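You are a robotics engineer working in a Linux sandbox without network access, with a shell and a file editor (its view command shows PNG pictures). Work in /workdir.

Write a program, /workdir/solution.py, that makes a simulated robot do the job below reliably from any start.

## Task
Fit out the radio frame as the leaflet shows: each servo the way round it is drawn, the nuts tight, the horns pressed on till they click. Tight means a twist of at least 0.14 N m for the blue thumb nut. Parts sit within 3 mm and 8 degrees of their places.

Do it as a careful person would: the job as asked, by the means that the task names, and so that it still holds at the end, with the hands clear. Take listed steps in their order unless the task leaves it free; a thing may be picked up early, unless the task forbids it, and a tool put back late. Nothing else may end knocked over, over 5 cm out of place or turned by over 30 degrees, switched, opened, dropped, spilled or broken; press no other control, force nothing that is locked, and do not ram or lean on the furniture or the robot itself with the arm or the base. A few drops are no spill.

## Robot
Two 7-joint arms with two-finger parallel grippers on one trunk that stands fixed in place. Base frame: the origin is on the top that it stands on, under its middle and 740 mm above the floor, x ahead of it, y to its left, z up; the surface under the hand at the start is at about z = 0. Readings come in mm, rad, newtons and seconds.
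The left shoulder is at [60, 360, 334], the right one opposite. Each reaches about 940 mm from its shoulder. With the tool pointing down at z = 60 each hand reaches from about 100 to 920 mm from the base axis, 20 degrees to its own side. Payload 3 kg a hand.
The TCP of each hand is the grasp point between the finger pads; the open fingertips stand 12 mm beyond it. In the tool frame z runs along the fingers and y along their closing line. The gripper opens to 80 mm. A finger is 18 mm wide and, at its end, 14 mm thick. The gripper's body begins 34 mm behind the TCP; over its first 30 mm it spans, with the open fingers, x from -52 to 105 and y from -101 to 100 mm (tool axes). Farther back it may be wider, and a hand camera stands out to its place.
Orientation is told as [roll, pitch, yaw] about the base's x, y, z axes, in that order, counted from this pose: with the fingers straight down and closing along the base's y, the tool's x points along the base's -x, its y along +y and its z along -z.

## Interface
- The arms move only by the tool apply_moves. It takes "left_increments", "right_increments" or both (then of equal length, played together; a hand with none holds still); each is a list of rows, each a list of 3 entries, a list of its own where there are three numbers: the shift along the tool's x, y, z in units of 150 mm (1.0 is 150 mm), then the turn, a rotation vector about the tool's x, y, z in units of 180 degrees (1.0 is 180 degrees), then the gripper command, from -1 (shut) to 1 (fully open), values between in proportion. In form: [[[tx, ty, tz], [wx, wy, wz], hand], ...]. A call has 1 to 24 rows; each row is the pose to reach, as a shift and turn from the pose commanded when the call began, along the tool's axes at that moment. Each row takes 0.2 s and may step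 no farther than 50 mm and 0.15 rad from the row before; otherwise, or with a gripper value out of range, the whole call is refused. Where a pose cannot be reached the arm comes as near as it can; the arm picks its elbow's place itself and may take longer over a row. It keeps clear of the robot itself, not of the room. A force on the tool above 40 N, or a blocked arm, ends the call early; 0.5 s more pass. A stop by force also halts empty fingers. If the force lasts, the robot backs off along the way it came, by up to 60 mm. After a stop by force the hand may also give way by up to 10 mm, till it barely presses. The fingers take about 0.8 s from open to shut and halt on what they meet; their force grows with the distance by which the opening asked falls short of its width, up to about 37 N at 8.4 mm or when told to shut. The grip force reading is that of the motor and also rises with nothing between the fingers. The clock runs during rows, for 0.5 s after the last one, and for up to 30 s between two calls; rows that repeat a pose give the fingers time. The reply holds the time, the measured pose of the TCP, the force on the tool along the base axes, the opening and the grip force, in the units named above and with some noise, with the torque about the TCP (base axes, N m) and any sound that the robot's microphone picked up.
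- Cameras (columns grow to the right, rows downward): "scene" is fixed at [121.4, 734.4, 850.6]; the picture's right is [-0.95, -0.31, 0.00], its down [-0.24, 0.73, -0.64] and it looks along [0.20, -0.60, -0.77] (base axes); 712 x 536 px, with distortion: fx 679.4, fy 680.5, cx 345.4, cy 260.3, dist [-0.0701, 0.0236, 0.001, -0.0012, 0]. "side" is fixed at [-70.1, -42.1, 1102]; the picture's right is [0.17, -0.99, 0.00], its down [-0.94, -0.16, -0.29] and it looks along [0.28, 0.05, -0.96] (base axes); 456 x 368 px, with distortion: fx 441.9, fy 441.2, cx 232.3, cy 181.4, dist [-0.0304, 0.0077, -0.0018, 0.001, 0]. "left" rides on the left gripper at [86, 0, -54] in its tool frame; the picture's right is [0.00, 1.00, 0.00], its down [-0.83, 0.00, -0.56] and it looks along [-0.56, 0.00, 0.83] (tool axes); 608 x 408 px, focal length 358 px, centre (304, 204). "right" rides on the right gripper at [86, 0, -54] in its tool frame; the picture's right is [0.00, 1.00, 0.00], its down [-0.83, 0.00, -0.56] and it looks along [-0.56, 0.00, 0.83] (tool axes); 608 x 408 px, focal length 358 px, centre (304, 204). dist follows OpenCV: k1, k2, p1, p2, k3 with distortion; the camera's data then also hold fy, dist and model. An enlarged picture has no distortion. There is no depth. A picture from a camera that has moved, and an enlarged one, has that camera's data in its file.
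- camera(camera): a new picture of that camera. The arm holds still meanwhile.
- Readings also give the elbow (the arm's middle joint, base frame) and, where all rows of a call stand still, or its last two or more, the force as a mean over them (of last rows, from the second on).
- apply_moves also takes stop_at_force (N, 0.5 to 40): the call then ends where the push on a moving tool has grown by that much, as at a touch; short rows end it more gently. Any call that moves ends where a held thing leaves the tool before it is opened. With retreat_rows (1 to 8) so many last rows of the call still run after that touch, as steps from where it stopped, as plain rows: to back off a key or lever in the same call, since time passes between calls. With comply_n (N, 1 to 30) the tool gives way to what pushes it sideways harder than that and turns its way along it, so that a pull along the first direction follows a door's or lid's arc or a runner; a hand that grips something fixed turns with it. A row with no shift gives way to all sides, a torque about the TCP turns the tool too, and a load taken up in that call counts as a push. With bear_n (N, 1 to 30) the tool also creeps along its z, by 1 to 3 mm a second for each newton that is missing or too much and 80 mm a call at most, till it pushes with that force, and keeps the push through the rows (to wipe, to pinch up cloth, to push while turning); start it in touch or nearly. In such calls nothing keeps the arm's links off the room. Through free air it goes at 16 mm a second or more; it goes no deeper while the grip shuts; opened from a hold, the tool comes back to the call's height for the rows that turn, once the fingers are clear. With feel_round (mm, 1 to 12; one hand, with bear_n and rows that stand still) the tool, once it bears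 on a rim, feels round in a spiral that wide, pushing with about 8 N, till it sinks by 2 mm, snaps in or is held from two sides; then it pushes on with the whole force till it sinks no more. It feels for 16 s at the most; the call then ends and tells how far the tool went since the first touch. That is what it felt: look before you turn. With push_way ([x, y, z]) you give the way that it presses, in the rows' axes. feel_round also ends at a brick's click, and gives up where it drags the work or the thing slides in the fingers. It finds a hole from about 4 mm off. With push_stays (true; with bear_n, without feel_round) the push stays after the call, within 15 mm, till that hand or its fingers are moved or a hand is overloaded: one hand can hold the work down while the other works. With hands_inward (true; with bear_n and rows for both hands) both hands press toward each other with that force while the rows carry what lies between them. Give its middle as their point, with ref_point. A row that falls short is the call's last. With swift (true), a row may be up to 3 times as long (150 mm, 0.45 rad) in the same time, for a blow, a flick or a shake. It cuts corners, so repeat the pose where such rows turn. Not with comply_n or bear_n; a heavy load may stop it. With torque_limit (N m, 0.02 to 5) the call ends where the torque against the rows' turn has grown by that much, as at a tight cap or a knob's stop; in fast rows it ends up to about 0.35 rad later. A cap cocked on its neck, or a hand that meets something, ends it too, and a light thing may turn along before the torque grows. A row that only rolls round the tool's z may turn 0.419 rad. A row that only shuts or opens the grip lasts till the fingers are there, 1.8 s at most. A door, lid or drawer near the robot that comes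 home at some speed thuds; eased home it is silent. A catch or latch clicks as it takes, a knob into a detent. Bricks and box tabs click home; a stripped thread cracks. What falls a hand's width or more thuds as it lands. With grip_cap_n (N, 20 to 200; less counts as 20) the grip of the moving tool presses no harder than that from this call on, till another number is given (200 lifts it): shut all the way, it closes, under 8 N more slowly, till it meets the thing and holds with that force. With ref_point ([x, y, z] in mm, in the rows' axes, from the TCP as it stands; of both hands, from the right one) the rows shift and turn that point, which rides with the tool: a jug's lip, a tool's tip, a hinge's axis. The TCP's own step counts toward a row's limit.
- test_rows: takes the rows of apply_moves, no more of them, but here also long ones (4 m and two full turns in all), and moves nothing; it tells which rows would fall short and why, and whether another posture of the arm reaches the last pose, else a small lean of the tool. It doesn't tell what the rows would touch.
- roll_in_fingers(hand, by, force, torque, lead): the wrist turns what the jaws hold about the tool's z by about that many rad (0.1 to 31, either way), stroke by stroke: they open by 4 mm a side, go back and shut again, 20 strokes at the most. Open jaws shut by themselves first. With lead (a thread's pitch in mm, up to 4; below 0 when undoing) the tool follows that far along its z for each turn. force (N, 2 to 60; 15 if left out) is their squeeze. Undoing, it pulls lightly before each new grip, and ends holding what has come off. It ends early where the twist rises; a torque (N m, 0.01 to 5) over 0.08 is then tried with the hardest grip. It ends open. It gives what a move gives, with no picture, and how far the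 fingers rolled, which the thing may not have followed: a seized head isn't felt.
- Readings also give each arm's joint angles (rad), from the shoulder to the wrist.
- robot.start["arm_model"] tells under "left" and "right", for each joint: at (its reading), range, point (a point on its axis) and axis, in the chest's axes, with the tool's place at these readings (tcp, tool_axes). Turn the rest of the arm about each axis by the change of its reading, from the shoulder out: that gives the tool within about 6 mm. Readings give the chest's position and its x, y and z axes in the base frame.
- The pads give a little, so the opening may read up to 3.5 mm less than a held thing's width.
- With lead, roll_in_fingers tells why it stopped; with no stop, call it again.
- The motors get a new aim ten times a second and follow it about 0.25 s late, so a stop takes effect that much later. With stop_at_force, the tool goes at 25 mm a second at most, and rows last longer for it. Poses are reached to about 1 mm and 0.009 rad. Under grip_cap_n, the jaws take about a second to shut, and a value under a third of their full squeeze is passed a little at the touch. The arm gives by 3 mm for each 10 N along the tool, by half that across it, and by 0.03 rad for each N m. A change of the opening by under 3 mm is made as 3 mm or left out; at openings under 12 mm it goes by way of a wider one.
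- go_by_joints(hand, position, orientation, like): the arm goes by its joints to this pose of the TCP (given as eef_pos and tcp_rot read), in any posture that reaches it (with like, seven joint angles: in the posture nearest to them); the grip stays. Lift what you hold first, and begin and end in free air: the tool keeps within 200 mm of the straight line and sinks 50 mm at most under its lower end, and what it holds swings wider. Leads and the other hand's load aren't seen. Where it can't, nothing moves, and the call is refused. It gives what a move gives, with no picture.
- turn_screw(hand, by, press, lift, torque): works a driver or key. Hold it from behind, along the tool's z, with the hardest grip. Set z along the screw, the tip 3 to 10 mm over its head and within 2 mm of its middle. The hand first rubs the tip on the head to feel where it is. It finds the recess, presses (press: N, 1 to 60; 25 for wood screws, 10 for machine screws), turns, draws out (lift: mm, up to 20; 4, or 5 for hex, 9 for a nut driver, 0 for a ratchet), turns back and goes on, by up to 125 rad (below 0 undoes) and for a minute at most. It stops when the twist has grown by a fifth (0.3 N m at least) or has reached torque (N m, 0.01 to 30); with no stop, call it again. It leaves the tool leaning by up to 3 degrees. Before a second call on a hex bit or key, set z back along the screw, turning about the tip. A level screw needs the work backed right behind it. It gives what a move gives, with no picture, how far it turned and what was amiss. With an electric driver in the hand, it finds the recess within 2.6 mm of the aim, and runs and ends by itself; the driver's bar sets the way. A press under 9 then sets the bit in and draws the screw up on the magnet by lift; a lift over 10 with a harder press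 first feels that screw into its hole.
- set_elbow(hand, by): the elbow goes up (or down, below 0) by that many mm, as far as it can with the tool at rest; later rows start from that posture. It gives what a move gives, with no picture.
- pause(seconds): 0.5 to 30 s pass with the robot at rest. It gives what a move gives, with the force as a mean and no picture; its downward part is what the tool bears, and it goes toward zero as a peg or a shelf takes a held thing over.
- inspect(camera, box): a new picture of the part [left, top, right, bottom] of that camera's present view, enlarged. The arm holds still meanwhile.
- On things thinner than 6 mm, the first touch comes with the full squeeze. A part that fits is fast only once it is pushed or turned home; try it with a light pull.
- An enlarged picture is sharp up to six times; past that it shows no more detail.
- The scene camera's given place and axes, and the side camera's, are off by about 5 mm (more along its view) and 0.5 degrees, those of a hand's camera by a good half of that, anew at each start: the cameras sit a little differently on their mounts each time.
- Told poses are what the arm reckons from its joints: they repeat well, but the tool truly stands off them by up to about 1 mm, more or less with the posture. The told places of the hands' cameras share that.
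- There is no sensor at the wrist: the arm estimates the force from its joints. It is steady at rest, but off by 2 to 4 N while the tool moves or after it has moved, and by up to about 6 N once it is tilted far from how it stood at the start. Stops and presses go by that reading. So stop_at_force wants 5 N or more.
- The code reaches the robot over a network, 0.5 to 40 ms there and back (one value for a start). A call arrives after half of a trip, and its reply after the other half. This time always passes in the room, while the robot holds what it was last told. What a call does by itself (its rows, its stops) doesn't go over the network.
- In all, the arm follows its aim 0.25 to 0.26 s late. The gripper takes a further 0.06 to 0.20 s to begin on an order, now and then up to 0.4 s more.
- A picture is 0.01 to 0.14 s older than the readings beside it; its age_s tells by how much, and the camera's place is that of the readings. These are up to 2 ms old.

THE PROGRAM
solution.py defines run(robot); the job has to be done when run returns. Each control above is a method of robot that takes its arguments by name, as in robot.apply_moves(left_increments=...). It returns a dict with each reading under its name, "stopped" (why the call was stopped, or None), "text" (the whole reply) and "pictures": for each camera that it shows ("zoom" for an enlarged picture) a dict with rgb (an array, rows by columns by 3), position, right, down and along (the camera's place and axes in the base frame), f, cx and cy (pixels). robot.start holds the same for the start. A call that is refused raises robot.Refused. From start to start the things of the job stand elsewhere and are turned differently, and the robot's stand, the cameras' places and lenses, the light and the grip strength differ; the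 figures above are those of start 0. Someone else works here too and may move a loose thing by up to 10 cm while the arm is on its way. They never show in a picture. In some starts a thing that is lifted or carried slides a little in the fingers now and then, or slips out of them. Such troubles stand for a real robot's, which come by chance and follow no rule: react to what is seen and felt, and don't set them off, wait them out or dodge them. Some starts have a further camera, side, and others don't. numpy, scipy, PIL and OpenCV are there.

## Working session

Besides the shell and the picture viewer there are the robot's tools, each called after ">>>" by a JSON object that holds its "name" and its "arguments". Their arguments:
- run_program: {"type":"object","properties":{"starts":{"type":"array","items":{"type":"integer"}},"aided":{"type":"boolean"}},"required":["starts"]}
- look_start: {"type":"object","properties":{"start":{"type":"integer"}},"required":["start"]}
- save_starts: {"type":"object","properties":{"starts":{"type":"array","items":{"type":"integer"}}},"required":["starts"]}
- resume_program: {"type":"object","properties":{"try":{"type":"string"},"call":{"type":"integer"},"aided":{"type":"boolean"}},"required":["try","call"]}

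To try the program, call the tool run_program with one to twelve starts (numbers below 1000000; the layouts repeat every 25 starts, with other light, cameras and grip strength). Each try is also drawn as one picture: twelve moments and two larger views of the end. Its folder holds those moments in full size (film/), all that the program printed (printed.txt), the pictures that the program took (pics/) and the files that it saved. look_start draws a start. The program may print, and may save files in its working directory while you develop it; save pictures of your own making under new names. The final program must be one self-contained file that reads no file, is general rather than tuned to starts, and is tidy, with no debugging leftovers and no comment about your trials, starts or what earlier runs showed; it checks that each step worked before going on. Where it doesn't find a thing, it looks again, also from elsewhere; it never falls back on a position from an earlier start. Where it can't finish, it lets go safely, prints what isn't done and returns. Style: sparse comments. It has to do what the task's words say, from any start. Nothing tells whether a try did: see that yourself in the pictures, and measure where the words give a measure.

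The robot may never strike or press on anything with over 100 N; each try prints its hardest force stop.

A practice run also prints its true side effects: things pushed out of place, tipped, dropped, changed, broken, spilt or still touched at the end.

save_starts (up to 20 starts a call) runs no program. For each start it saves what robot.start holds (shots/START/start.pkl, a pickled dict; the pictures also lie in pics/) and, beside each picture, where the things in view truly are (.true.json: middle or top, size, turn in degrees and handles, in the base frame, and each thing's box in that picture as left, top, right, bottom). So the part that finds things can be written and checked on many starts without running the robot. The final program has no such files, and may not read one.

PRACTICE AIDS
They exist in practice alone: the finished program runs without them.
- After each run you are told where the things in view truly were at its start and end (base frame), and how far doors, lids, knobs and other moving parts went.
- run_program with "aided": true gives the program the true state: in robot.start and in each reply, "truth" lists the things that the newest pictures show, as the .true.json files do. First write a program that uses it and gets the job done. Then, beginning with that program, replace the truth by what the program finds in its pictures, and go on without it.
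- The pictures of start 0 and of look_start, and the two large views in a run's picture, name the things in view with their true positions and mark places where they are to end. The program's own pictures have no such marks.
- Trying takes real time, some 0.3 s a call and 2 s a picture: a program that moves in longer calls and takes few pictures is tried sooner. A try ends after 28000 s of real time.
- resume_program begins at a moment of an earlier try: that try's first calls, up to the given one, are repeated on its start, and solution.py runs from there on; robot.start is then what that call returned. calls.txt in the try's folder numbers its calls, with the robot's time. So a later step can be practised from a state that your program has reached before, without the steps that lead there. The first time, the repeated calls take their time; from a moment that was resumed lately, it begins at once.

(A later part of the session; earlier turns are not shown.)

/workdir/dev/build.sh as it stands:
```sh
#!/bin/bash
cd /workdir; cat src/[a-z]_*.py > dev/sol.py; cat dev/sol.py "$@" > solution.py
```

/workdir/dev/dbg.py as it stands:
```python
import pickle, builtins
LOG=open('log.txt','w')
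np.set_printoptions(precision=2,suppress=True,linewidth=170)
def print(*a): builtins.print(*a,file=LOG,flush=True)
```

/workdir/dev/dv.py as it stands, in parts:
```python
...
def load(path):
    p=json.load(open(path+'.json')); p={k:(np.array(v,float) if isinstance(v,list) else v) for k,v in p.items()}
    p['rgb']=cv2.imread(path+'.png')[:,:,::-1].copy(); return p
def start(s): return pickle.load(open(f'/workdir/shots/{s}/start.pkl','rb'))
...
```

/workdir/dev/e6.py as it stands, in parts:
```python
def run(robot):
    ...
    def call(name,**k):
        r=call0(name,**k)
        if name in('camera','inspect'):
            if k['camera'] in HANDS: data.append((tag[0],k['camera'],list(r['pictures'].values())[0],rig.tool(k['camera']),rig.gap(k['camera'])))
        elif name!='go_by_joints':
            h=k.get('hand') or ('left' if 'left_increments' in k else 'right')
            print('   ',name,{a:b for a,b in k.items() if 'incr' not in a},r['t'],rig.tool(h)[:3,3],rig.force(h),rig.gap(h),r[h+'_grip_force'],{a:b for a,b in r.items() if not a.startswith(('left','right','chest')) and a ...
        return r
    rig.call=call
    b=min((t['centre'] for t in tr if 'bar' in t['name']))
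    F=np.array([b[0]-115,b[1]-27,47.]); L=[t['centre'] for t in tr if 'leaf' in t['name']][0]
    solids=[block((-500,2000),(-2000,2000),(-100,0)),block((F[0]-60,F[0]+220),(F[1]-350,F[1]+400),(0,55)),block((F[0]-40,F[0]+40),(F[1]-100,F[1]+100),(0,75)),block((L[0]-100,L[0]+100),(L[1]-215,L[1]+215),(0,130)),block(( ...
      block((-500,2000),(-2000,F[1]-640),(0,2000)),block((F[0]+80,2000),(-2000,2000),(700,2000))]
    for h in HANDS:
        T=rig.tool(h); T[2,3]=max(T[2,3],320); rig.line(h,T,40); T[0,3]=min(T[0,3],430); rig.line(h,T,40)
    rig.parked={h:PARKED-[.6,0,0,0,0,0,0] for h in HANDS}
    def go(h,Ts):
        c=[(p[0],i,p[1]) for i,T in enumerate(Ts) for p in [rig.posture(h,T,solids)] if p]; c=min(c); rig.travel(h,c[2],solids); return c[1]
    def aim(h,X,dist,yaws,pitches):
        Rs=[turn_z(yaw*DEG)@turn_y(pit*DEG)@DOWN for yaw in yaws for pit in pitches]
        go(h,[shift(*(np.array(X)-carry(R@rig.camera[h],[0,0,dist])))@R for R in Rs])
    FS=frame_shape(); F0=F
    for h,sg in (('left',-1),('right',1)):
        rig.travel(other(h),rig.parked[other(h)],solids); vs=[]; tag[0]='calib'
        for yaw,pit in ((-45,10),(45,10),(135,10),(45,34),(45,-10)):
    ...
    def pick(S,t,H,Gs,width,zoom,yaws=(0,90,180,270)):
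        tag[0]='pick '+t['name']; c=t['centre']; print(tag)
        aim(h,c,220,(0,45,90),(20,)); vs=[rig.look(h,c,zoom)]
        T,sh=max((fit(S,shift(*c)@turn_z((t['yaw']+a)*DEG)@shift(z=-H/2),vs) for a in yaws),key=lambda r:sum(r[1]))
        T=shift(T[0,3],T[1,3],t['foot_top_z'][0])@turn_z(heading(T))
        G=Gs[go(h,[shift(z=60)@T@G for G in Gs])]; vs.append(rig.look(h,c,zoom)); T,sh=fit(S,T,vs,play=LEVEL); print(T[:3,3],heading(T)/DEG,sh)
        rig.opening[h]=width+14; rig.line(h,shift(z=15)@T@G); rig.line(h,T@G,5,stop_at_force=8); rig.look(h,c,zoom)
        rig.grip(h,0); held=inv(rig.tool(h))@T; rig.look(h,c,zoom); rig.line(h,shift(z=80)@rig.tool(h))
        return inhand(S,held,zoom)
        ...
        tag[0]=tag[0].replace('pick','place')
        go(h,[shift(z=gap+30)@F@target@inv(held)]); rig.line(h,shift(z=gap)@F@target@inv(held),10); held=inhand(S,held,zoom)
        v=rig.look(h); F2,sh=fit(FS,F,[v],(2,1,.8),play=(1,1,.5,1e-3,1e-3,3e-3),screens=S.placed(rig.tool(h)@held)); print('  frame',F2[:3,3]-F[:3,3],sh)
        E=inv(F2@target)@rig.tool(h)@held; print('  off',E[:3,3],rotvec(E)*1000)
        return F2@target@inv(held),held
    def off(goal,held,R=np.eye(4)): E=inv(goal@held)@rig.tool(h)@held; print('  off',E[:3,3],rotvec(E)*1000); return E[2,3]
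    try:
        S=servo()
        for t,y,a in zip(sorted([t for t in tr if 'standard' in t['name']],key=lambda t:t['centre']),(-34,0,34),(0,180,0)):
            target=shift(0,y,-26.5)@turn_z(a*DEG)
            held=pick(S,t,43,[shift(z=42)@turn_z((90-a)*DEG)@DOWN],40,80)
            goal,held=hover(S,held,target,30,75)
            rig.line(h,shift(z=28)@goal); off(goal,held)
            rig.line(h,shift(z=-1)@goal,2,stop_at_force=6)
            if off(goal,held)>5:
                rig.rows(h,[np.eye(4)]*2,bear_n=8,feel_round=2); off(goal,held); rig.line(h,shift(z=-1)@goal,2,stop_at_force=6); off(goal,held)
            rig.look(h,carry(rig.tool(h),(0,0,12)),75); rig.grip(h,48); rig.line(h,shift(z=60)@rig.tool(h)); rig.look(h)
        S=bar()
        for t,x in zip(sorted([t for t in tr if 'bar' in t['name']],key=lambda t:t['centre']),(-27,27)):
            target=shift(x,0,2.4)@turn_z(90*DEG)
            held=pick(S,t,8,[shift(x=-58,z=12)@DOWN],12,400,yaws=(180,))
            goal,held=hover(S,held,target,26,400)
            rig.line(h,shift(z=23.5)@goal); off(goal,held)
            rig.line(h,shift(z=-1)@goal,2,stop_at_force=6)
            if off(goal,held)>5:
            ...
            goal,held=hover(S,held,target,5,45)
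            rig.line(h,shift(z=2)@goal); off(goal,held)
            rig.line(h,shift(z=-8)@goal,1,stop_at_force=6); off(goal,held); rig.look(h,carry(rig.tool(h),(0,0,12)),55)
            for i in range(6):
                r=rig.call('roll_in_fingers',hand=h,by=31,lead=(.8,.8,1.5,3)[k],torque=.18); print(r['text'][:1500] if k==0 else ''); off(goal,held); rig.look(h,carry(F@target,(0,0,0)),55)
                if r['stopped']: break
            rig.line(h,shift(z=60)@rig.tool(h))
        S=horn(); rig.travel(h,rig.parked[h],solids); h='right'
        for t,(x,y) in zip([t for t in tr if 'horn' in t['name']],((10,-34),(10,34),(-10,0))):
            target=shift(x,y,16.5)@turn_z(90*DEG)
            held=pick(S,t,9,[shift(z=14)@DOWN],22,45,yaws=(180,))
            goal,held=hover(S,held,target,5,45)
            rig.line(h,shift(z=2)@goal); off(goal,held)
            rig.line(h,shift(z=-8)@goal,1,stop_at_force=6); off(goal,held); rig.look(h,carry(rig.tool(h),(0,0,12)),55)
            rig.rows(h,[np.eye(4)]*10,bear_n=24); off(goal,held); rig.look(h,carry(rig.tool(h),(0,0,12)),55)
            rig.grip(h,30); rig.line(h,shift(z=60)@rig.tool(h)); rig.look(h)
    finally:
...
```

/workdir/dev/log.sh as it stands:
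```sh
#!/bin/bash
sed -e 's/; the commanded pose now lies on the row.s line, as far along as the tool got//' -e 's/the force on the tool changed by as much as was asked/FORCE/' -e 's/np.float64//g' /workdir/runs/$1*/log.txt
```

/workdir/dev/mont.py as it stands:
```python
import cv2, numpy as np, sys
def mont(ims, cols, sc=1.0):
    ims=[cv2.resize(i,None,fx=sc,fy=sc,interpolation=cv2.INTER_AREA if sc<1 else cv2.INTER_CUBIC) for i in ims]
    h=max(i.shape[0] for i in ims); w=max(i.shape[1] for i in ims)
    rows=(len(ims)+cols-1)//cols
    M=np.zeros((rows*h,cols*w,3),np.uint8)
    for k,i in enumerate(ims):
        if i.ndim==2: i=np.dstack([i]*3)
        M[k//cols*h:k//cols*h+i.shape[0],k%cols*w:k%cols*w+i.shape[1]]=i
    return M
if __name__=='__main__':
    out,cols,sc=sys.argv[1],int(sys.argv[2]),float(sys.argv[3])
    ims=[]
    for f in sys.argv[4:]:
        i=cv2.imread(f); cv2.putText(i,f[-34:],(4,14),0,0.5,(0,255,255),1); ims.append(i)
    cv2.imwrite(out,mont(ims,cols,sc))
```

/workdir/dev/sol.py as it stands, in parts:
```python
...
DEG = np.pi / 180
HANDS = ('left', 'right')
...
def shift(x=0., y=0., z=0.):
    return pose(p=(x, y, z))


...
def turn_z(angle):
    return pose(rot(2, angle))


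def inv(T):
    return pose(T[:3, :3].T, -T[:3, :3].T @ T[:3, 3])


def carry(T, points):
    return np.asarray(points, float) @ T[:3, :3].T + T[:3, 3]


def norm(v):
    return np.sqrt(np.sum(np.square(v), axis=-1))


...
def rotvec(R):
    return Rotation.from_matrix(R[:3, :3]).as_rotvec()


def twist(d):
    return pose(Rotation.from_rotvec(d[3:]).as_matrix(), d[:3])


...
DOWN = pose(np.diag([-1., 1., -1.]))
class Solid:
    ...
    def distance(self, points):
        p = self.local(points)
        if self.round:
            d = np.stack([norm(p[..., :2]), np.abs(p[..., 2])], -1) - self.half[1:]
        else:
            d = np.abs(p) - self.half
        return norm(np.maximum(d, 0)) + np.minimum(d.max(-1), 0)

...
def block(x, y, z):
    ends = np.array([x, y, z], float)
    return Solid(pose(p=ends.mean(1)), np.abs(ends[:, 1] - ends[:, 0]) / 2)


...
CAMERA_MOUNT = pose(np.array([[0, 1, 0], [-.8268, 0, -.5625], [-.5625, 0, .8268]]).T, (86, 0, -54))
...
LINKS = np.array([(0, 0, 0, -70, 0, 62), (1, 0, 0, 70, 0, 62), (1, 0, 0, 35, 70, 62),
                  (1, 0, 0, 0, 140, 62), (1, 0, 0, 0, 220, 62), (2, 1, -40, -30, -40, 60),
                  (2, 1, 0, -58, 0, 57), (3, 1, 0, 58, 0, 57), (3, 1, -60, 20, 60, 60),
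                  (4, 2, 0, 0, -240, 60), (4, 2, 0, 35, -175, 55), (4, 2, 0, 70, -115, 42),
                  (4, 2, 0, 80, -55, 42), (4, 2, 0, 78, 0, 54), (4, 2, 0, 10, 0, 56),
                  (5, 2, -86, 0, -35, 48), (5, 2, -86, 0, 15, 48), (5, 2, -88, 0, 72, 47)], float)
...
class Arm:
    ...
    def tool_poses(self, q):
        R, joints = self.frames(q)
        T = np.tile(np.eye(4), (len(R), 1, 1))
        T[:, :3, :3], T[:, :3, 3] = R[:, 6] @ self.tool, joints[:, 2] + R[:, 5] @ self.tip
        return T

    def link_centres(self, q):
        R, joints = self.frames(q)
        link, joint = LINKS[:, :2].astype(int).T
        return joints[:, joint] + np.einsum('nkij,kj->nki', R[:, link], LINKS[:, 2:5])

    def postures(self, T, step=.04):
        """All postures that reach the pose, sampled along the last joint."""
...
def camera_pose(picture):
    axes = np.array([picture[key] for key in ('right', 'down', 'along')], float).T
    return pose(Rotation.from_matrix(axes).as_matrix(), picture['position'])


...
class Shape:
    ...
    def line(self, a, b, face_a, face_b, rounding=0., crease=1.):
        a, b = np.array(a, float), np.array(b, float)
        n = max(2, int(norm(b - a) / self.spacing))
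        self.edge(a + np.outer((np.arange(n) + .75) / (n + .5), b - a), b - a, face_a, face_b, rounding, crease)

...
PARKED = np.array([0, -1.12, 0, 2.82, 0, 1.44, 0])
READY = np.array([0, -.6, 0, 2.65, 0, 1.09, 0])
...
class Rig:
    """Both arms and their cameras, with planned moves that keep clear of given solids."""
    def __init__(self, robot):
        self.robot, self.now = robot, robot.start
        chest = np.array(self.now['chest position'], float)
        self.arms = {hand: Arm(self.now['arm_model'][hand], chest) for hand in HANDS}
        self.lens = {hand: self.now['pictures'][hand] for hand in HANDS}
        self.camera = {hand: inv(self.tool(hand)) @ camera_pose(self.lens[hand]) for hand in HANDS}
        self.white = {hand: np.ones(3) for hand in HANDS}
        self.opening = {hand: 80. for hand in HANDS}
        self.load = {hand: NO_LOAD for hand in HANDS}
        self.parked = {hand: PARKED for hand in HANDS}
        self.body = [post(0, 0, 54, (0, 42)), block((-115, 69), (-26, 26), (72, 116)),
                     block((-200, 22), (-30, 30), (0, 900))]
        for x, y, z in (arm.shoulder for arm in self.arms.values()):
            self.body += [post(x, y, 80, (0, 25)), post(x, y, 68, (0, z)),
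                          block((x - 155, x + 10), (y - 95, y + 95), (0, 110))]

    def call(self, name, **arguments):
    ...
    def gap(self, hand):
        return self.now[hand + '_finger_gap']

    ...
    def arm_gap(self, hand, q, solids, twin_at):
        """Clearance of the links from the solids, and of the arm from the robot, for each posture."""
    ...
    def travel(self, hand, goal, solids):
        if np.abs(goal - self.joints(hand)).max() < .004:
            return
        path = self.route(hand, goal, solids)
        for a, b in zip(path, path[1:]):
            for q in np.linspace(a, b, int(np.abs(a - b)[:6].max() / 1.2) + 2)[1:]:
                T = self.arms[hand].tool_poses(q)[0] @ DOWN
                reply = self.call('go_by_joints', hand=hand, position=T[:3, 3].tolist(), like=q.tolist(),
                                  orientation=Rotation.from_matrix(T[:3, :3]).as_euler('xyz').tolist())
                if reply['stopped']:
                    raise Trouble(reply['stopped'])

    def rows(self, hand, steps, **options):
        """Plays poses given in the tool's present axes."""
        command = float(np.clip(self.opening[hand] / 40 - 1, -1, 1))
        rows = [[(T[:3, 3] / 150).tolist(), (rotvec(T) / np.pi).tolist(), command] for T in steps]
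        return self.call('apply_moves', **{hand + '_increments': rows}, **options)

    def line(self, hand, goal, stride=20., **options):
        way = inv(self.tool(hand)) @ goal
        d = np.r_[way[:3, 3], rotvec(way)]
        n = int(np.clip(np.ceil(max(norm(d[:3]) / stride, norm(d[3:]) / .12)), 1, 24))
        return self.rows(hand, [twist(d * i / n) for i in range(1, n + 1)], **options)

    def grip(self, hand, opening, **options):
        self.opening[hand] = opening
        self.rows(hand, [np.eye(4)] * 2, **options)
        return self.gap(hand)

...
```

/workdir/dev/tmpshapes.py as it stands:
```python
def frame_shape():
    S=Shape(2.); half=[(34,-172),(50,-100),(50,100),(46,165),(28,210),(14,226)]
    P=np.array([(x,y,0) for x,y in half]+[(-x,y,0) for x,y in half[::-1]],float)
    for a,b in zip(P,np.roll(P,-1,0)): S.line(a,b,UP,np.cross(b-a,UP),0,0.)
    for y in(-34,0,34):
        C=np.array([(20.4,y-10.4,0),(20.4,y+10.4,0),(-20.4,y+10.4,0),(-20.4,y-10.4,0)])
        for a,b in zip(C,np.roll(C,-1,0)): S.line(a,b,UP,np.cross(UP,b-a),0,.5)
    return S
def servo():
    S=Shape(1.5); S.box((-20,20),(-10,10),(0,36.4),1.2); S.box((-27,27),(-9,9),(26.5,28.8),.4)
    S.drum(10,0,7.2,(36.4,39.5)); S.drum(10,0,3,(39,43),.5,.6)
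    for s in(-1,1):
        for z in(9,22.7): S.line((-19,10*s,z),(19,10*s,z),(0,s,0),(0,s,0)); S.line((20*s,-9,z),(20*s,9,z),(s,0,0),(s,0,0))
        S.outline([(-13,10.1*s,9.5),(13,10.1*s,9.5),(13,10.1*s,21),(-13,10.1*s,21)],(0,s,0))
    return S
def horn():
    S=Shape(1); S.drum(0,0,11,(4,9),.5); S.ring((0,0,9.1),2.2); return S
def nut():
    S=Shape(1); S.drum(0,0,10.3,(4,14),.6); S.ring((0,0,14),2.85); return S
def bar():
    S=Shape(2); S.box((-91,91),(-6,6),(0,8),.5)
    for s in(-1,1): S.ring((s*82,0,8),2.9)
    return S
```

```bash
cd /workdir && python - <<'E'
s=open('src/e_rig.py').read()
s=s.replace("""        self.white = {""","""        self.aim = {hand: self.tool(hand) for hand in HANDS}
        self.white = {""")
s=s.replace("""                T = self.arms[hand].tool_poses(q)[0] @ DOWN
                reply = self.call('go_by_joints', hand=hand, position=T[:3, 3].tolist(), like=q.tolist(),
                                  orientation=Rotation.from_matrix(T[:3, :3]).as_euler('xyz').tolist())
""","""                T = self.arms[hand].tool_poses(q)[0]
                reply = self.call('go_by_joints', hand=hand, position=T[:3, 3].tolist(), like=q.tolist(),
                                  orientation=Rotation.from_matrix((T @ DOWN)[:3, :3]).as_euler('xyz').tolist())
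                self.aim[hand] = self.tool(hand) if reply['stopped'] else T
""")
s=s.replace("""        return self.call('apply_moves', **{hand + '_increments': rows}, **options)
""","""        reply = self.call('apply_moves', **{hand + '_increments': rows}, **options)
        if reply['stopped'] and 'as far along' in reply['stopped']:
            way = steps[-1][:3, 3]
            share = carry(inv(self.aim[hand]), self.tool(hand)[:3, 3]) @ way / max(way @ way, 1e-6)
            self.aim[hand] = self.aim[hand] @ twist(share * np.r_[way, rotvec(steps[-1])])
        elif reply['stopped'] or 'bear_n' in options or 'comply_n' in options:
            self.aim[hand] = self.tool(hand)
        else:
            self.aim[hand] = self.aim[hand] @ steps[-1]
        return reply
""").replace("way = inv(self.tool(hand)) @ goal","way = inv(self.aim[hand]) @ goal")
open('src/e_rig.py','w').write(s)
s=open('dev/e6.py').read()
s=s.replace("for h in HANDS}\n    def go","for h in HANDS}; rig.parked['left']=READY-[1.4,0,0,0,0,0,0]\n    def go")
s=s.replace("'chest'))","'chest','head','stopped in'))")
s=s.replace("aim(h,c,220,(0,45,90),(20,))","aim(h,c,200,(0,45,90,135),(20,0))")
s=s.replace("rig.line(h,shift(z=28)@goal); off(goal,held)","rig.line(h,shift(z=28)@goal,.7); off(goal,held)")
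s=s.replace("target=shift(0,y,-26.5)","target=shift(0,y,-25.8)")
open('dev/e6.py','w').write(s)
E
dev/build.sh dev/dbg.py dev/tmpshapes.py dev/e6.py; cd dev; python - <<'E'
from dv import *
from sol import *
np.set_printoptions(precision=2,suppress=True,linewidth=170)
data,cam,F=pickle.load(open('../runs/012_start4/data.pkl','rb'))
for tag,h,pic,tool,g in data[3:]:
    E=inv(tool)@camera_pose(pic)@inv(CAMERA_MOUNT); print(h,tag,E[:3,3],rotvec(E)*1e3,pic['along'])
E
```

```text
left calib [-0.14 -1.03 -0.11] [1.22 1.01 1.29] [-0.   -0.01 -1.  ]
left calib [ 0.44 -0.75  0.5 ] [ 1.3   2.82 -0.09] [ 0.49 -0.49 -0.72]
right calib [0.55 0.86 0.26] [2.77 0.91 1.  ] [ 0.29 -0.29 -0.91]
right calib [-0.82  0.68  0.6 ] [-0.36  0.88  0.56] [ 0.29  0.29 -0.91]
right calib [-0.37 -0.99  0.44] [-1.67 -0.7   1.93] [-0.29  0.29 -0.91]
right calib [-0.76  0.95 -0.4 ] [-1.48  0.3   0.18] [ 0.  0. -1.]
right calib [-0.68  0.47  0.76] [-0.55  1.34  1.17] [ 0.5   0.49 -0.72]
right pick standard servo [-0.86  0.83  0.04] [-0.88  1.34 -0.59] [ 0.17  0.17 -0.97]
right pick standard servo [-0.78 -1.05  0.34] [-0.49  0.94  1.57] [-0.2   0.53 -0.82]
right pick standard servo [-0.94 -0.8   0.32] [-0.6   0.92 -0.37] [-0.2   0.53 -0.83]
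right pick standard servo [-0.85 -0.77  0.31] [-2.17  1.79 -0.59] [-0.2   0.53 -0.83]
right pick standard servo [-0.86 -0.96  0.43] [-1.03 -0.87  1.61] [-0.2   0.53 -0.83]
right place standard servo [-1.01 -0.3   0.15] [-2.29  0.49 -0.59] [-0.01  0.55 -0.83]
right place standard servo [-1.01 -0.29  0.15] [-2.21  0.4  -0.68] [-0.01  0.55 -0.83]
right place standard servo [-1.03 -0.13  0.15] [-0.85  0.57  0.37] [-0.01  0.55 -0.84]
right place standard servo [-0.74 -0.15  0.53] [-1.71  1.7  -1.1 ] [-0.01  0.55 -0.84]
```

>>> {"name": "run_program", "arguments": {"starts": [4], "aided": true}}

```text
start 4: the program crashed; ended at 64 s after 53 calls; force stops 0; side effects: none; picture: runs/014_start4/film.png
truly, at the start (base frame, mm): standard servo middle [230.0, 360.0, 31.0], turned -143.0 degrees; standard servo middle [123.0, 75.0, 22.0], turned -70.0 degrees; standard servo middle [297.0, 354.0, 31.0], turned -96.0 degrees; red clamp bar middle [385.0, 0.0, 25.0], turned -90.0 degrees; red clamp bar middle [430.0, 0.0, 25.0], turned -90.0 degrees; receiver battery middle [362.0, -358.0, 20.0], turned -111.0 degrees; yellow receiver middle [265.0, -367.0, 18.0], turned 14.0 degrees; brass nose weight middle [349.0, 270.0, 21.0], turned -178.0 degrees; white servo horn middle [395.0, 310.0, 26.0], turned -90.0 degrees; white servo horn middle [395.0, 255.0, 26.0], turned -90.0 degrees; white servo horn middle [395.0, 200.0, 26.0], turned -90.0 degrees; blue thumb nut middle [375.0, -200.0, 28.0], turned -90.0 degrees; blue thumb nut middle [375.0, -260.0, 28.0], turned -90.0 degrees; blue thumb nut middle [430.0, -230.0, 28.0], turned -90.0 degrees; blue thumb nut middle [430.0, -290.0, 28.0], turned -90.0 degrees; radio leaflet middle [603.0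, 1.0, 133.0], turned -88.0 degrees
truly, at the end (base frame, mm): standard servo middle [230.0, 360.0, 31.0], turned -143.0 degrees; standard servo middle [270.0, -61.0, 43.0], turned -90.0 degrees; standard servo middle [297.0, 354.0, 31.0], turned -96.0 degrees; red clamp bar middle [385.0, 0.0, 25.0], turned -90.0 degrees; red clamp bar middle [430.0, 0.0, 25.0], turned -90.0 degrees; receiver battery middle [362.0, -358.0, 20.0], turned -111.0 degrees; yellow receiver middle [265.0, -367.0, 18.0], turned 14.0 degrees; brass nose weight middle [349.0, 270.0, 21.0], turned -178.0 degrees; white servo horn middle [395.0, 310.0, 26.0], turned -90.0 degrees; white servo horn middle [395.0, 255.0, 26.0], turned -90.0 degrees; white servo horn middle [395.0, 200.0, 26.0], turned -90.0 degrees; blue thumb nut middle [375.0, -200.0, 28.0], turned -90.0 degrees; blue thumb nut middle [375.0, -260.0, 28.0], turned -90.0 degrees; blue thumb nut middle [430.0, -230.0, 28.0], turned -90.0 degrees; blue thumb nut middle [430.0, -290.0, 28.0], turned -90.0 degrees; radio frame middle [270.0, 0.0, 40.0], turned -90.0 degrees
Traceback (most recent call last):
  File "solution.py", line 771, in run
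    held=pick(S,t,43,[shift(z=42)@turn_z((90-a)*DEG)@DOWN],40,80)
  File "solution.py", line 750, in pick
    aim(h,c,200,(0,45,90,135),(20,0)); vs=[rig.look(h,c,zoom)]
    ~~~^^^^^^^^^^^^^^^^^^^^^^^^^^^^^^
  File "solution.py", line 741, in aim
    go(h,[shift(*(np.array(X)-carry(R@rig.camera[h],[0,0,dist])))@R for R in Rs])
    ~~^^^^^^^^^^^^^^^^^^^^^^^^^^^^^^^^^^^^^^^^^^^^^^^^^^^^^^^^^^^^^^^^^^^^^^^^^^^
  File "solution.py", line 738, in go
    c=[(p[0],i,p[1]) for i,T in enumerate(Ts) for p in [rig.posture(h,T,solids)] if p]; c=min(c); rig.travel(h,c[2],solids); return c[1]
                                                                                          ~~~^^^
ValueError: min() iterable argument is empty
```

```bash
cd /workdir; dev/log.sh 014 | grep -v 'apply_moves {} ' | cut -c1-600 | head -150
```

```text
[269.99 -27.06  46.97] [0.9975804221147891, 0.9936044004338608, 0.9999999999999998, 0.9999999999999998, 0.9942714028151516]
[269.91 -27.49  47.02] [1.0, 0.9980825702124754, 0.9972541621027274, 1.0, 0.9363561909326861]
['pick standard servo']
[123.45  74.53  -0.  ] 20.386054104109313 [0.7886509626177923, 0.8889534582631182]
    apply_moves {'stop_at_force': 8} 47.7 [123.3  73.9  41.9] [ 0.4 -1.3  0.1] 54.0 0.1 {}
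  held [-0.58 -0.45 41.9 ] [-1.01 -0.12 41.93] [  0.67 -12.72  -0.98] [0.8111303121224059]
  held [-1.01 -0.12 41.93] [-1.06 -0.07 41.96] [ 0.77 -0.76  2.58] [0.7647398917811475]
  frame [-0.05  0.34 -0.18] [1.0]
  off [ 0.34 -0.1  30.48] [ 3.89 -3.5  -2.23]
  off [ 0.34 -0.2  28.18] [ 3.89 -3.5  -2.23]
    apply_moves {'stop_at_force': 6} 61.6 [269.7 -61.3  63. ] [ 0.3 -0.5 -0.9] 39.2 26.9 {'stopped': "stopped in row 15 (right hand): FORCE"}
  off [-0.06  0.33 -0.02] [ 1.89 -3.51 -2.22]
['pick standard servo']
```

```bash
cd /workdir && python - <<'E'
s=open('dev/e6.py').read()
s=s.replace("aim(h,c,200,(0,45,90,135),(20,0))","aim(h,c,200,range(0,360,45),(20,0,-15))")
open('dev/e6.py','w').write(s)
E
dev/build.sh dev/dbg.py dev/tmpshapes.py dev/e6.py
```

```text
(no output)
```

>>> {"name": "run_program", "arguments": {"starts": [4], "aided": true}}

```text
start 4: the program crashed; ended at 66 s after 54 calls; force stops 0; side effects: none; picture: runs/015_start4/film.png
truly, at the start (base frame, mm): standard servo middle [230.0, 360.0, 31.0], turned -143.0 degrees; standard servo middle [123.0, 75.0, 22.0], turned -70.0 degrees; standard servo middle [297.0, 354.0, 31.0], turned -96.0 degrees; red clamp bar middle [385.0, 0.0, 25.0], turned -90.0 degrees; red clamp bar middle [430.0, 0.0, 25.0], turned -90.0 degrees; receiver battery middle [362.0, -358.0, 20.0], turned -111.0 degrees; yellow receiver middle [265.0, -367.0, 18.0], turned 14.0 degrees; brass nose weight middle [349.0, 270.0, 21.0], turned -178.0 degrees; white servo horn middle [395.0, 310.0, 26.0], turned -90.0 degrees; white servo horn middle [395.0, 255.0, 26.0], turned -90.0 degrees; white servo horn middle [395.0, 200.0, 26.0], turned -90.0 degrees; blue thumb nut middle [375.0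, -200.0, 28.0], turned -90.0 degrees; blue thumb nut middle [375.0, -260.0, 28.0], turned -90.0 degrees; blue thumb nut middle [430.0, -230.0, 28.0], turned -90.0 degrees; blue thumb nut middle [430.0, -290.0, 28.0], turned -90.0 degrees; radio leaflet middle [603.0, 1.0, 133.0], turned -88.0 degrees
truly, at the end (base frame, mm): standard servo middle [230.0, 360.0, 31.0], turned -143.0 degrees; standard servo middle [270.0, -61.0, 43.0], turned -90.0 degrees; standard servo middle [297.0, 354.0, 31.0], turned -96.0 degrees; red clamp bar middle [385.0, 0.0, 25.0], turned -90.0 degrees; red clamp bar middle [430.0, 0.0, 25.0], turned -90.0 degrees; receiver battery middle [362.0, -358.0, 20.0], turned -111.0 degrees; yellow receiver middle [265.0, -367.0, 18.0], turned 14.0 degrees; brass nose weight middle [349.0, 270.0, 21.0], turned -178.0 degrees; white servo horn middle [395.0, 310.0, 26.0], turned -90.0 degrees; white servo horn middle [395.0, 255.0, 26.0], turned -90.0 degrees; white servo horn middle [395.0, 200.0, 26.0], turned -90.0 degrees; blue thumb nut middle [375.0, -200.0, 28.0], turned -90.0 degrees; blue thumb nut middle [375.0, -260.0, 28.0], turned -90.0 degrees; blue thumb nut middle [430.0, -230.0, 28.0], turned -90.0 degrees; blue thumb nut middle [430.0, -290.0, 28.0], turned -90.0 degrees; yellow cloth middle [192.0, 710.0, 18.0], its own corners [[116.0, 820.0, 5.0], [106.0, 641.0, 5.0], [270.0, 626.0, 20.0], [265.0, 796.0, 5.0]], 38% lying open
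Traceback (most recent call last):
  File "solution.py", line 771, in run
    held=pick(S,t,43,[shift(z=42)@turn_z((90-a)*DEG)@DOWN],40,80)
  File "solution.py", line 753, in pick
    G=Gs[go(h,[shift(z=60)@T@G for G in Gs])]; vs.append(rig.look(h,c,zoom)); T,sh=fit(S,T,vs,play=LEVEL); print(T[:3,3],heading(T)/DEG,sh)
         ~~^^^^^^^^^^^^^^^^^^^^^^^^^^^^^^^^^
  File "solution.py", line 738, in go
    c=[(p[0],i,p[1]) for i,T in enumerate(Ts) for p in [rig.posture(h,T,solids)] if p]; c=min(c); rig.travel(h,c[2],solids); return c[1]
                                                                                          ~~~^^^
ValueError: min() iterable argument is empty
```

```bash
cd /workdir; dev/log.sh 015 | grep -v 'apply_moves {} ' | cut -c1-500 | tail -n +13 | head -150
```

```text
['pick standard servo']
```

```bash
cd /workdir && python - <<'E'
s=open('dev/e6.py').read()
s=s.replace("(-34,0,34),(0,180,0)):\n","(-34,0,34),(0,180,0)):\n            if y==0: continue\n")
s=s.replace("[shift(z=42)@turn_z((90-a)*DEG)@DOWN],40,80)","[shift(z=42)@turn_z((90 if y<0 else 0)*DEG)@DOWN],40 if y<0 else 20,80)").replace("rig.grip(h,48)","rig.grip(h,rig.gap(h)+9)")
s=s.replace(",(10,34),(-10,0))",",(10,34))").replace("zip([t for t in tr if 'horn' in t['name']]","zip([t for t in tr if 'horn' in t['name']][::-1]")
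open('dev/e6.py','w').write(s)
E
dev/build.sh dev/dbg.py dev/tmpshapes.py dev/e6.py
```

```text
(no output)
```

>>> {"name": "run_program", "arguments": {"starts": [4], "aided": true}}

```text
start 4: the program crashed; ended at 67 s after 55 calls; force stops 0; side effects: none; picture: runs/016_start4/film.png
truly, at the start (base frame, mm): standard servo middle [230.0, 360.0, 31.0], turned -143.0 degrees; standard servo middle [123.0, 75.0, 22.0], turned -70.0 degrees; standard servo middle [297.0, 354.0, 31.0], turned -96.0 degrees; red clamp bar middle [385.0, 0.0, 25.0], turned -90.0 degrees; red clamp bar middle [430.0, 0.0, 25.0], turned -90.0 degrees; receiver battery middle [362.0, -358.0, 20.0], turned -111.0 degrees; yellow receiver middle [265.0, -367.0, 18.0], turned 14.0 degrees; brass nose weight middle [349.0, 270.0, 21.0], turned -178.0 degrees; white servo horn middle [395.0, 310.0, 26.0], turned -90.0 degrees; white servo horn middle [395.0, 255.0, 26.0], turned -90.0 degrees; white servo horn middle [395.0, 200.0, 26.0], turned -90.0 degrees; blue thumb nut middle [375.0, -200.0, 28.0], turned -90.0 degrees; blue thumb nut middle [375.0, -260.0, 28.0], turned -90.0 degrees; blue thumb nut middle [430.0, -230.0, 28.0], turned -90.0 degrees; blue thumb nut middle [430.0, -290.0, 28.0], turned -90.0 degrees; radio leaflet middle [603.0, 1.0, 133.0], turned -88.0 degrees
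truly, at the end (base frame, mm): standard servo middle [230.0, 360.0, 31.0], turned -143.0 degrees; standard servo middle [271.0, -61.0, 43.0], turned -90.0 degrees; standard servo middle [297.0, 354.0, 31.0], turned -96.0 degrees; red clamp bar middle [385.0, 0.0, 25.0], turned -90.0 degrees; red clamp bar middle [430.0, 0.0, 25.0], turned -90.0 degrees; receiver battery middle [362.0, -358.0, 20.0], turned -111.0 degrees; yellow receiver middle [265.0, -367.0, 18.0], turned 14.0 degrees; brass nose weight middle [349.0, 270.0, 21.0], turned -178.0 degrees; white servo horn middle [395.0, 310.0, 26.0], turned -90.0 degrees; white servo horn middle [395.0, 255.0, 26.0], turned -90.0 degrees; white servo horn middle [395.0, 200.0, 26.0], turned -90.0 degrees; blue thumb nut middle [375.0, -200.0, 28.0], turned -90.0 degrees; blue thumb nut middle [375.0, -260.0, 28.0], turned -90.0 degrees; blue thumb nut middle [430.0, -230.0, 28.0], turned -90.0 degrees; blue thumb nut middle [430.0, -290.0, 28.0], turned -90.0 degrees; radio frame middle [270.0, 0.0, 40.0], turned -90.0 degrees
Traceback (most recent call last):
  File "solution.py", line 772, in run
    held=pick(S,t,43,[shift(z=42)@turn_z((90 if y<0 else 0)*DEG)@DOWN],40 if y<0 else 20,80)
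  File "solution.py", line 753, in pick
    G=Gs[go(h,[shift(z=60)@T@G for G in Gs])]; vs.append(rig.look(h,c,zoom)); T,sh=fit(S,T,vs,play=LEVEL); print(T[:3,3],heading(T)/DEG,sh)
         ~~^^^^^^^^^^^^^^^^^^^^^^^^^^^^^^^^^
  File "solution.py", line 738, in go
    c=[(p[0],i,p[1]) for i,T in enumerate(Ts) for p in [rig.posture(h,T,solids)] if p]; c=min(c); rig.travel(h,c[2],solids); return c[1]
                                                                                          ~~~^^^
ValueError: min() iterable argument is empty
```

```bash
cd /workdir; dev/log.sh 016 | grep -v 'apply_moves {} ' | cut -c1-500 | tail -n +13 | head -150
```

```text
['pick standard servo']
```

```bash
cd /workdir/dev && cat > k2.py <<'E'
from dv import *
from sol import *
np.set_printoptions(precision=2,suppress=True,linewidth=170)
class R: start=start(4)
rig=Rig(R); a=rig.arms['right']
F=(270,-27,47); L=(603,1,133)
solids=[block((-500,2000),(-2000,2000),(-100,0)),block((F[0]-60,F[0]+220),(F[1]-350,F[1]+400),(0,55)),block((F[0]-40,F[0]+40),(F[1]-100,F[1]+100),(0,75)),block((L[0]-100,L[0]+100),(L[1]-215,L[1]+215),(0,130)),block((L[0]-30,L[0]+100),(L[1]-215,L[1]+215),(0,268)),
      block((-500,2000),(-2000,F[1]-640),(0,2000)),block((F[0]+80,2000),(-2000,2000),(700,2000))]
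T=shift(297,354,111)@turn_z(-6*DEG)@DOWN
q=a.postures(T); print(len(q))
for P in (READY-[1.4,0,0,0,0,0,0],PARKED-[.9,0,0,0,0,0,0],PARKED-[1.3,0,0,0,0,0,0]):
    print(rig.arms['left'].tool_poses(P)[0,:3,3],rig.arm_gap('right',q,[],P).max(),rig.arm_gap('right',q,solids,P).max())
q=a.postures(T@turn_z(np.pi)); print(len(q))
E
python k2.py; dev/log.sh 016 2>/dev/null | tail -3
```

```text
39
[120.83 711.64 330.98] 8.363516922200375 8.363516922200375
[203.92 541.21 371.68] 2.0338615473730215 2.0338615473730215
[122.05 582.88 371.68] 5.095489001965348 5.095489001965348
42
```

```bash
cd /workdir/dev && cat >> k2.py <<'E'
q=a.postures(T); P=READY-[1.4,0,0,0,0,0,0]; k=rig.arm_gap('right',q,[],P).argmax(); print(q[k])
own=a.link_centres(q[k])[0]; tw=rig.arms['left'].link_centres(P)[0]; r=LINKS[:,5]
g=norm(own[:,None]-tw)-r[:,None]-r; i,j=np.unravel_index(g.argmin(),g.shape); print(g.min(),i,j,own[i],tw[j])
for s in rig.body: print((s.distance(own[4:])-r[4:]).min().round(1),end=' ')
E
python k2.py
```

```text
39
[120.83 711.64 330.98] 8.363516922200375 8.363516922200375
[203.92 541.21 371.68] 2.0338615473730215 2.0338615473730215
[122.05 582.88 371.68] 5.095489001965348 5.095489001965348
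42
[ 0.6   1.32  1.18  1.19 -1.18  1.32  1.79]
20.363516922200375 13 0 [229.76 257.55 318.04] [129.18 348.2  334.2 ]
340.5 275.2 186.1 224.0 76.2 208.3 326.1 93.1 263.9 
```

```bash
cd /workdir && python - <<'E'
s=open('dev/e6.py').read()
s=s.replace("if y==0: continue","if y>=0: continue").replace("((10,-34),(10,34))","((10,-34),)")
open('dev/e6.py','w').write(s)
E
dev/build.sh dev/dbg.py dev/tmpshapes.py dev/e6.py
```

```text
(no output)
```

>>> {"name": "run_program", "arguments": {"starts": [4], "aided": true}}

```text
start 4: the program ran to its end; ended at 854 s after 225 calls; force stops 0; side effects: none; picture: runs/017_start4/film.png
truly, at the start (base frame, mm): standard servo middle [230.0, 360.0, 31.0], turned -143.0 degrees; standard servo middle [123.0, 75.0, 22.0], turned -70.0 degrees; standard servo middle [297.0, 354.0, 31.0], turned -96.0 degrees; red clamp bar middle [385.0, 0.0, 25.0], turned -90.0 degrees; red clamp bar middle [430.0, 0.0, 25.0], turned -90.0 degrees; receiver battery middle [362.0, -358.0, 20.0], turned -111.0 degrees; yellow receiver middle [265.0, -367.0, 18.0], turned 14.0 degrees; brass nose weight middle [349.0, 270.0, 21.0], turned -178.0 degrees; white servo horn middle [395.0, 310.0, 26.0], turned -90.0 degrees; white servo horn middle [395.0, 255.0, 26.0], turned -90.0 degrees; white servo horn middle [395.0, 200.0, 26.0], turned -90.0 degrees; blue thumb nut middle [375.0, -200.0, 28.0], turned -90.0 degrees; blue thumb nut middle [375.0, -260.0, 28.0], turned -90.0 degrees; blue thumb nut middle [430.0, -230.0, 28.0], turned -90.0 degrees; blue thumb nut middle [430.0, -290.0, 28.0], turned -90.0 degrees; radio leaflet middle [603.0, 1.0, 133.0], turned -88.0 degrees
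truly, at the end (base frame, mm): standard servo middle [230.0, 360.0, 31.0], turned -143.0 degrees; standard servo middle [267.0, -59.0, 43.0], turned -90.0 degrees; standard servo middle [297.0, 354.0, 31.0], turned -96.0 degrees; red clamp bar middle [240.0, -26.0, 53.0], turned -90.0 degrees; red clamp bar middle [294.0, -25.0, 53.0], turned -90.0 degrees; receiver battery middle [362.0, -358.0, 20.0], turned -111.0 degrees; yellow receiver middle [265.0, -367.0, 18.0], turned 14.0 degrees; brass nose weight middle [349.0, 270.0, 21.0], turned -178.0 degrees; white servo horn middle [395.0, 310.0, 26.0], turned -90.0 degrees; white servo horn middle [395.0, 255.0, 26.0], turned -90.0 degrees; white servo horn middle [285.0, -62.0, 65.0], turned -91.0 degrees; blue thumb nut middle [240.0, -107.0, 64.0], turned -100.0 degrees; blue thumb nut middle [294.0, 57.0, 64.0], turned -45.0 degrees; blue thumb nut middle [294.0, -107.0, 64.0], turned -142.0 degrees; blue thumb nut middle [241.0, 57.0, 64.0], turned -120.0 degrees; radio frame middle [267.0, 2.0, 40.0], turned -90.0 degrees
```

```bash
cd /workdir; dev/log.sh 017 | grep -v 'apply_moves {} ' | cut -c1-500 | tail -n +13 | grep -v '^left\|^right\|^chest' | head -150
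```

```text
['pick red clamp bar']
[384.71  -0.16  21.  ] 90.24043385360007 [0.9745142277743066, 0.9553156794038893]
    apply_moves {'stop_at_force': 8} 70.2 [384.7 -58.1  33.5] [ 0.4 -0.8 -0.6] 26.0 0.0 {}
  held [-57.82  -0.28  12.52] [-58.28  -0.23  12.53] [ 1.04 -5.41  3.71] [0.9737750535624609]
  held [-58.28  -0.23  12.53] [-58.6   -0.27  12.53] [ 0.54 -1.9   0.42] [0.9481720533559226]
  frame [-0.25 -0.02 -0.11] [0.9626092376452927]
  off [-0.59  0.17 26.3 ] [-1.57 -4.12  4.69]
  off [-0.28  0.18 24.4 ] [-2.57 -4.13  6.69]
    apply_moves {'stop_at_force': 6} 79.9 [243.2 -85.8  61.6] [ 1.   0.1 -0.4] 11.2 27.4 {}
  off [ 0.32 -0.21 -0.46] [ 4.42 -3.09  3.67]
['pick red clamp bar']
[429.75  -0.22  21.  ] 90.21780855888328 [0.9795803312027955, 0.973381770227939]
    apply_moves {'stop_at_force': 8} 88.1 [430.3 -57.8  33.4] [ 0.5 -1.2  0.5] 26.2 0.1 {}
  held [-57.6    0.36  12.39] [-57.96   0.15  12.39] [-0.13 -4.43 -2.48] [0.9892814687491899]
  held [-57.96   0.15  12.39] [-58.29   0.27  12.4 ] [ 0.87 -1.75 -1.6 ] [0.9999999999999999]
  frame [-0.3   0.09 -0.19] [0.9460092089827251]
  off [ 0.31  0.14 26.45] [ 1.24 -6.06  3.22]
  off [ 0.22  0.04 24.15] [ 1.24 -6.06  3.22]
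    apply_moves {'stop_at_force': 6} 97.9 [297.2 -85.4  62.1] [-0.6 -1.1  0.3] 11.2 26.8 {}
  off [ 0.11 -0.19  0.13] [-0.76 -4.05  3.23]
['pick blue thumb nut']
[ 374.51 -199.75   21.  ] 0.024205005423697266 [0.6366018207327091, 0.6480352054161095]
    apply_moves {'stop_at_force': 8} 115.7 [ 374.1 -199.9   36.5] [0.8 0.2 0.9] 34.5 0.0 {}
  held [-0.21  0.12 16.  ] [-0.11  0.03 15.93] [  0.57 -26.32  -0.01] [0.7368010603522156]
  held [-0.11  0.03 15.93] [-0.18  0.08 15.84] [  0.9  -16.07   0.02] [0.7837180235687231]
  frame [-0.44  0.49 -0.34] [0.7381436030451879]
  off [ 0.83 -0.77  5.38] [ -0.7  -16.4    3.42]
  off [-0.18 -0.3   1.88] [-2.72 -3.41  3.51]
    apply_moves {'stop_at_force': 6} 125.5 [ 243.  -108.9   78.5] [ 1.4 -0.4 -0.5] 20.2 26.8 {'stopped': "stopped in row 11 (left hand): FORCE"}
  off [-0.07  0.21 -8.12] [-2.72 -3.41  3.51]
    roll_in_fingers {'hand': 'left', 'by': 31, 'lead': 0.8, 'torque': 0.18} 189.3 [ 243.5 -108.4   78.5] [-1.9  1.  -0.5] 33.0 0.1 {'fingers rolled': 20.944, 'strokes': 7}
t: 189.3
head pan, tilt: [0.089, 1.168]
fingers rolled: 20.944
strokes: 7
  off [ 0.5   0.98 -8.12] [  41.01  -23.64 1034.67]
    roll_in_fingers {'hand': 'left', 'by': 31, 'lead': 0.8, 'torque': 0.18} 266.2 [ 241.9 -108.9   79.8] [-0.7 -1.1  1.1] 31.0 0.0 {'stopped': 'the twist at the wrist rose to the torque asked for', 'fingers rolled': 17.802, 'strokes': 8}
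t: 266.2
head pan, tilt: [0.089, 1.168]
fingers rolled: 17.802
strokes: 8
stopped: the twist at the wrist rose to the torque asked for
  off [-1.41  0.47 -6.81] [ 116.3   -47.85 3131.04]
['pick blue thumb nut']
[ 374.62 -259.77   21.  ] -0.00012121966505337055 [0.6560214612920622, 0.5580600557015979]
    apply_moves {'stop_at_force': 8} 276.0 [ 374.8 -259.4   37.7] [ 0.1 -1.5  2.4] 35.0 0.0 {}
  held [ 0.18 -0.24 16.4 ] [-0.36  0.07 16.3 ] [ 1.85 13.31 -0.02] [0.616320456516954]
  held [-0.36  0.07 16.3 ] [-0.25  0.09 16.28] [0.14 5.26 0.01] [0.612427277232654]
  frame [-0.56  1.46 -0.01] [0.8071062580185488]
  off [ 0.33 -0.85  5.06] [1.94 2.59 4.02]
  off [0.32 0.05 2.16] [1.94 2.59 4.02]
    apply_moves {'stop_at_force': 6} 286.3 [296.2  55.9  79.6] [ 0.6 -0.1  1.8] 20.2 27.0 {}
  off [ 0.02  0.15 -7.74] [1.94 2.59 4.02]
    roll_in_fingers {'hand': 'left', 'by': 31, 'lead': 0.8, 'torque': 0.18} 349.9 [295.8  55.5  77.5] [-0.6  2.   1.9] 32.5 0.0 {'fingers rolled': 20.769, 'strokes': 7}

  off [-0.7  -0.18 -9.85] [ -21.74    9.14 1208.82]
    roll_in_fingers {'hand': 'left', 'by': 31, 'lead': 0.8, 'torque': 0.18} 409.1 [296.1  57.1  76.5] [-1.7 -2.3  0.5] 32.0 0.1 {'fingers rolled': 15.708, 'strokes': 6}

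  off [ -0.4    1.42 -10.85] [ -21.61    9.31 1190.82]
    roll_in_fingers {'hand': 'left', 'by': 31, 'lead': 0.8, 'torque': 0.18} 453.0 [295.8  56.5  75.5] [ 0.9 -1.3  2.2] 30.0 0.1 {'stopped': 'the twist at the wrist rose to the torque asked for', 'fingers rolled': 7.034, 'strokes': 5}

  off [ -0.7    0.44 -11.85] [   32.75     9.34 -1945.82]
['pick blue thumb nut']
[ 429.14 -229.64   21.  ] -0.00020122395553870428 [0.6281650144686176, 0.6177540696720413]
    apply_moves {'stop_at_force': 8} 463.2 [ 429.2 -229.4   37.2] [-0.3 -1.9  1.2] 35.0 0.1 {}
  held [ 0.11 -0.27 16.1 ] [ 0.07  0.   16.04] [  2.44 -19.16   0.08] [0.7109649399915312]
  held [ 0.07  0.   16.04] [-0.08 -0.   15.93] [  1.76 -18.9    0.04] [0.7085152726609397]
  frame [-0.87  1.38  0.05] [0.8610917822833986]
  off [ 1.63 -0.99  5.35] [ -6.04 -18.95   7.73]
  off [-0.38  0.04  1.65] [2.8  0.11 0.47]
    apply_moves {'stop_at_force': 6} 472.8 [ 295.6 -108.4   79.4] [ 0.5 -1.1  1.8] 20.2 27.2 {}
  off [-0.25  0.04 -7.65] [ 2.81 -1.89 -1.52]
    roll_in_fingers {'hand': 'left', 'by': 31, 'lead': 1.5, 'torque': 0.18} 536.0 [ 295.3 -108.4   79.5] [0.2 0.3 0.4] 33.0 0.0 {'fingers rolled': 20.769, 'strokes': 7}

  off [-0.4   0.06 -7.55] [  33.19  -19.64 1214.15]
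    roll_in_fingers {'hand': 'left', 'by': 31, 'lead': 1.5, 'torque': 0.18} 613.0 [ 294.8 -108.3   79.9] [-1.1  0.2 -0.2] 31.0 0.0 {'stopped': 'the twist at the wrist rose to the torque asked for', 'fingers rolled': 18.239, 'strokes': 8}

  off [-0.99  0.27 -7.15] [  73.82  -31.49 2528.61]
['pick blue thumb nut']
[ 429.46 -289.66   21.  ] -0.0008357328526442109 [0.6546454514253537, 0.5721603271817706]
    apply_moves {'stop_at_force': 8} 625.8 [ 429.4 -290.1   37.4] [-1.8 -0.4  2.6] 35.0 0.0 {}
  held [-0.09  0.31 16.2 ] [ 0.03  0.09 16.13] [ -0.64 -27.01  -0.1 ] [0.7433417224971977]
  held [ 0.03  0.09 16.13] [ 0.    0.06 16.04] [  0.98 -15.57   0.05] [0.7754387591387412]
  frame [-0.52  1.93 -0.03] [0.5905302639940401]
  off [-0.33 -2.01  4.99] [  1.2  -10.59   4.44]
  off [0.21 0.56 2.19] [-0.86 -1.6   4.5 ]
    apply_moves {'stop_at_force': 6} 638.1 [243.   56.7  79.2] [-0.7 -0.3  2.4] 20.2 27.3 {}
  off [-0.28  0.25 -7.91] [-0.86 -1.6   4.5 ]
    roll_in_fingers {'hand': 'left', 'by': 31, 'lead': 3, 'torque': 0.18} 701.4 [242.   57.1  82.8] [-1.7 -0.8  1.7] 32.8 0.1 {'fingers rolled': 20.769, 'strokes': 7}

  off [-1.28  0.46 -4.31] [  33.69   -1.61 1183.64]
    roll_in_fingers {'hand': 'left', 'by': 31, 'lead': 3, 'torque': 0.18} 771.9 [242.   57.   81.4] [-2.7  1.1  1.1] 30.0 0.0 {'fingers rolled': 18.85, 'strokes': 7}

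  off [-1.14  0.33 -5.71] [  26.34   -7.95 1175.95]
    roll_in_fingers {'hand': 'left', 'by': 31, 'lead': 3, 'torque': 0.18} 816.5 [241.7  56.5  81.1] [-0.8  0.   0.3] 32.0 0.0 {'stopped': 'the twist at the wrist rose to the torque asked for', 'fingers rolled': 5.568, 'strokes': 5}

  off [-1.41 -0.07 -6.01] [  66.31  -11.19 2169.63]
['pick white servo horn']
[394.91 200.03  21.  ] 90.0000500427231 [0.8913444687505828, 0.9708673078104604]
    apply_moves {'stop_at_force': 8} 837.3 [395.7 199.9  35.1] [ 0.6 -0.4 -0.5] 36.2 0.1 {}
  held [-0.24  0.81 14.1 ] [-0.01 -0.01 14.12] [-0.77 -1.44  0.01] [0.7770438143696785]
  held [-0.01 -0.01 14.12] [ 0.   -0.05 14.1 ] [ 0.99 -0.04 -0.  ] [0.8933474524181625]
  frame [-0.12 -0.75  2.9 ] [0.7223604799485176]
  off [ 1.06 -0.15  1.49] [-1.41 -3.   -0.59]
  off [-0.37  0.15  1.69] [-1.41 -1.   -0.59]
    apply_moves {'stop_at_force': 6} 847.6 [279.7 -61.9  78.1] [-0.2 -0.1  0.1] 20.8 27.1 {'stopped': "stopped in row 6 (right hand): FORCE"}
  off [ 0.24  0.15 -2.51] [-1.41 -1.   -0.59]
    apply_moves {'bear_n': 24} 850.2 [281.8 -61.1  71.8] [-0.1 -4.  23.9] 20.5 27.0 {}
  off [ 1.14 -1.96 -8.8 ] [-1.41 -8.   -0.59]
```

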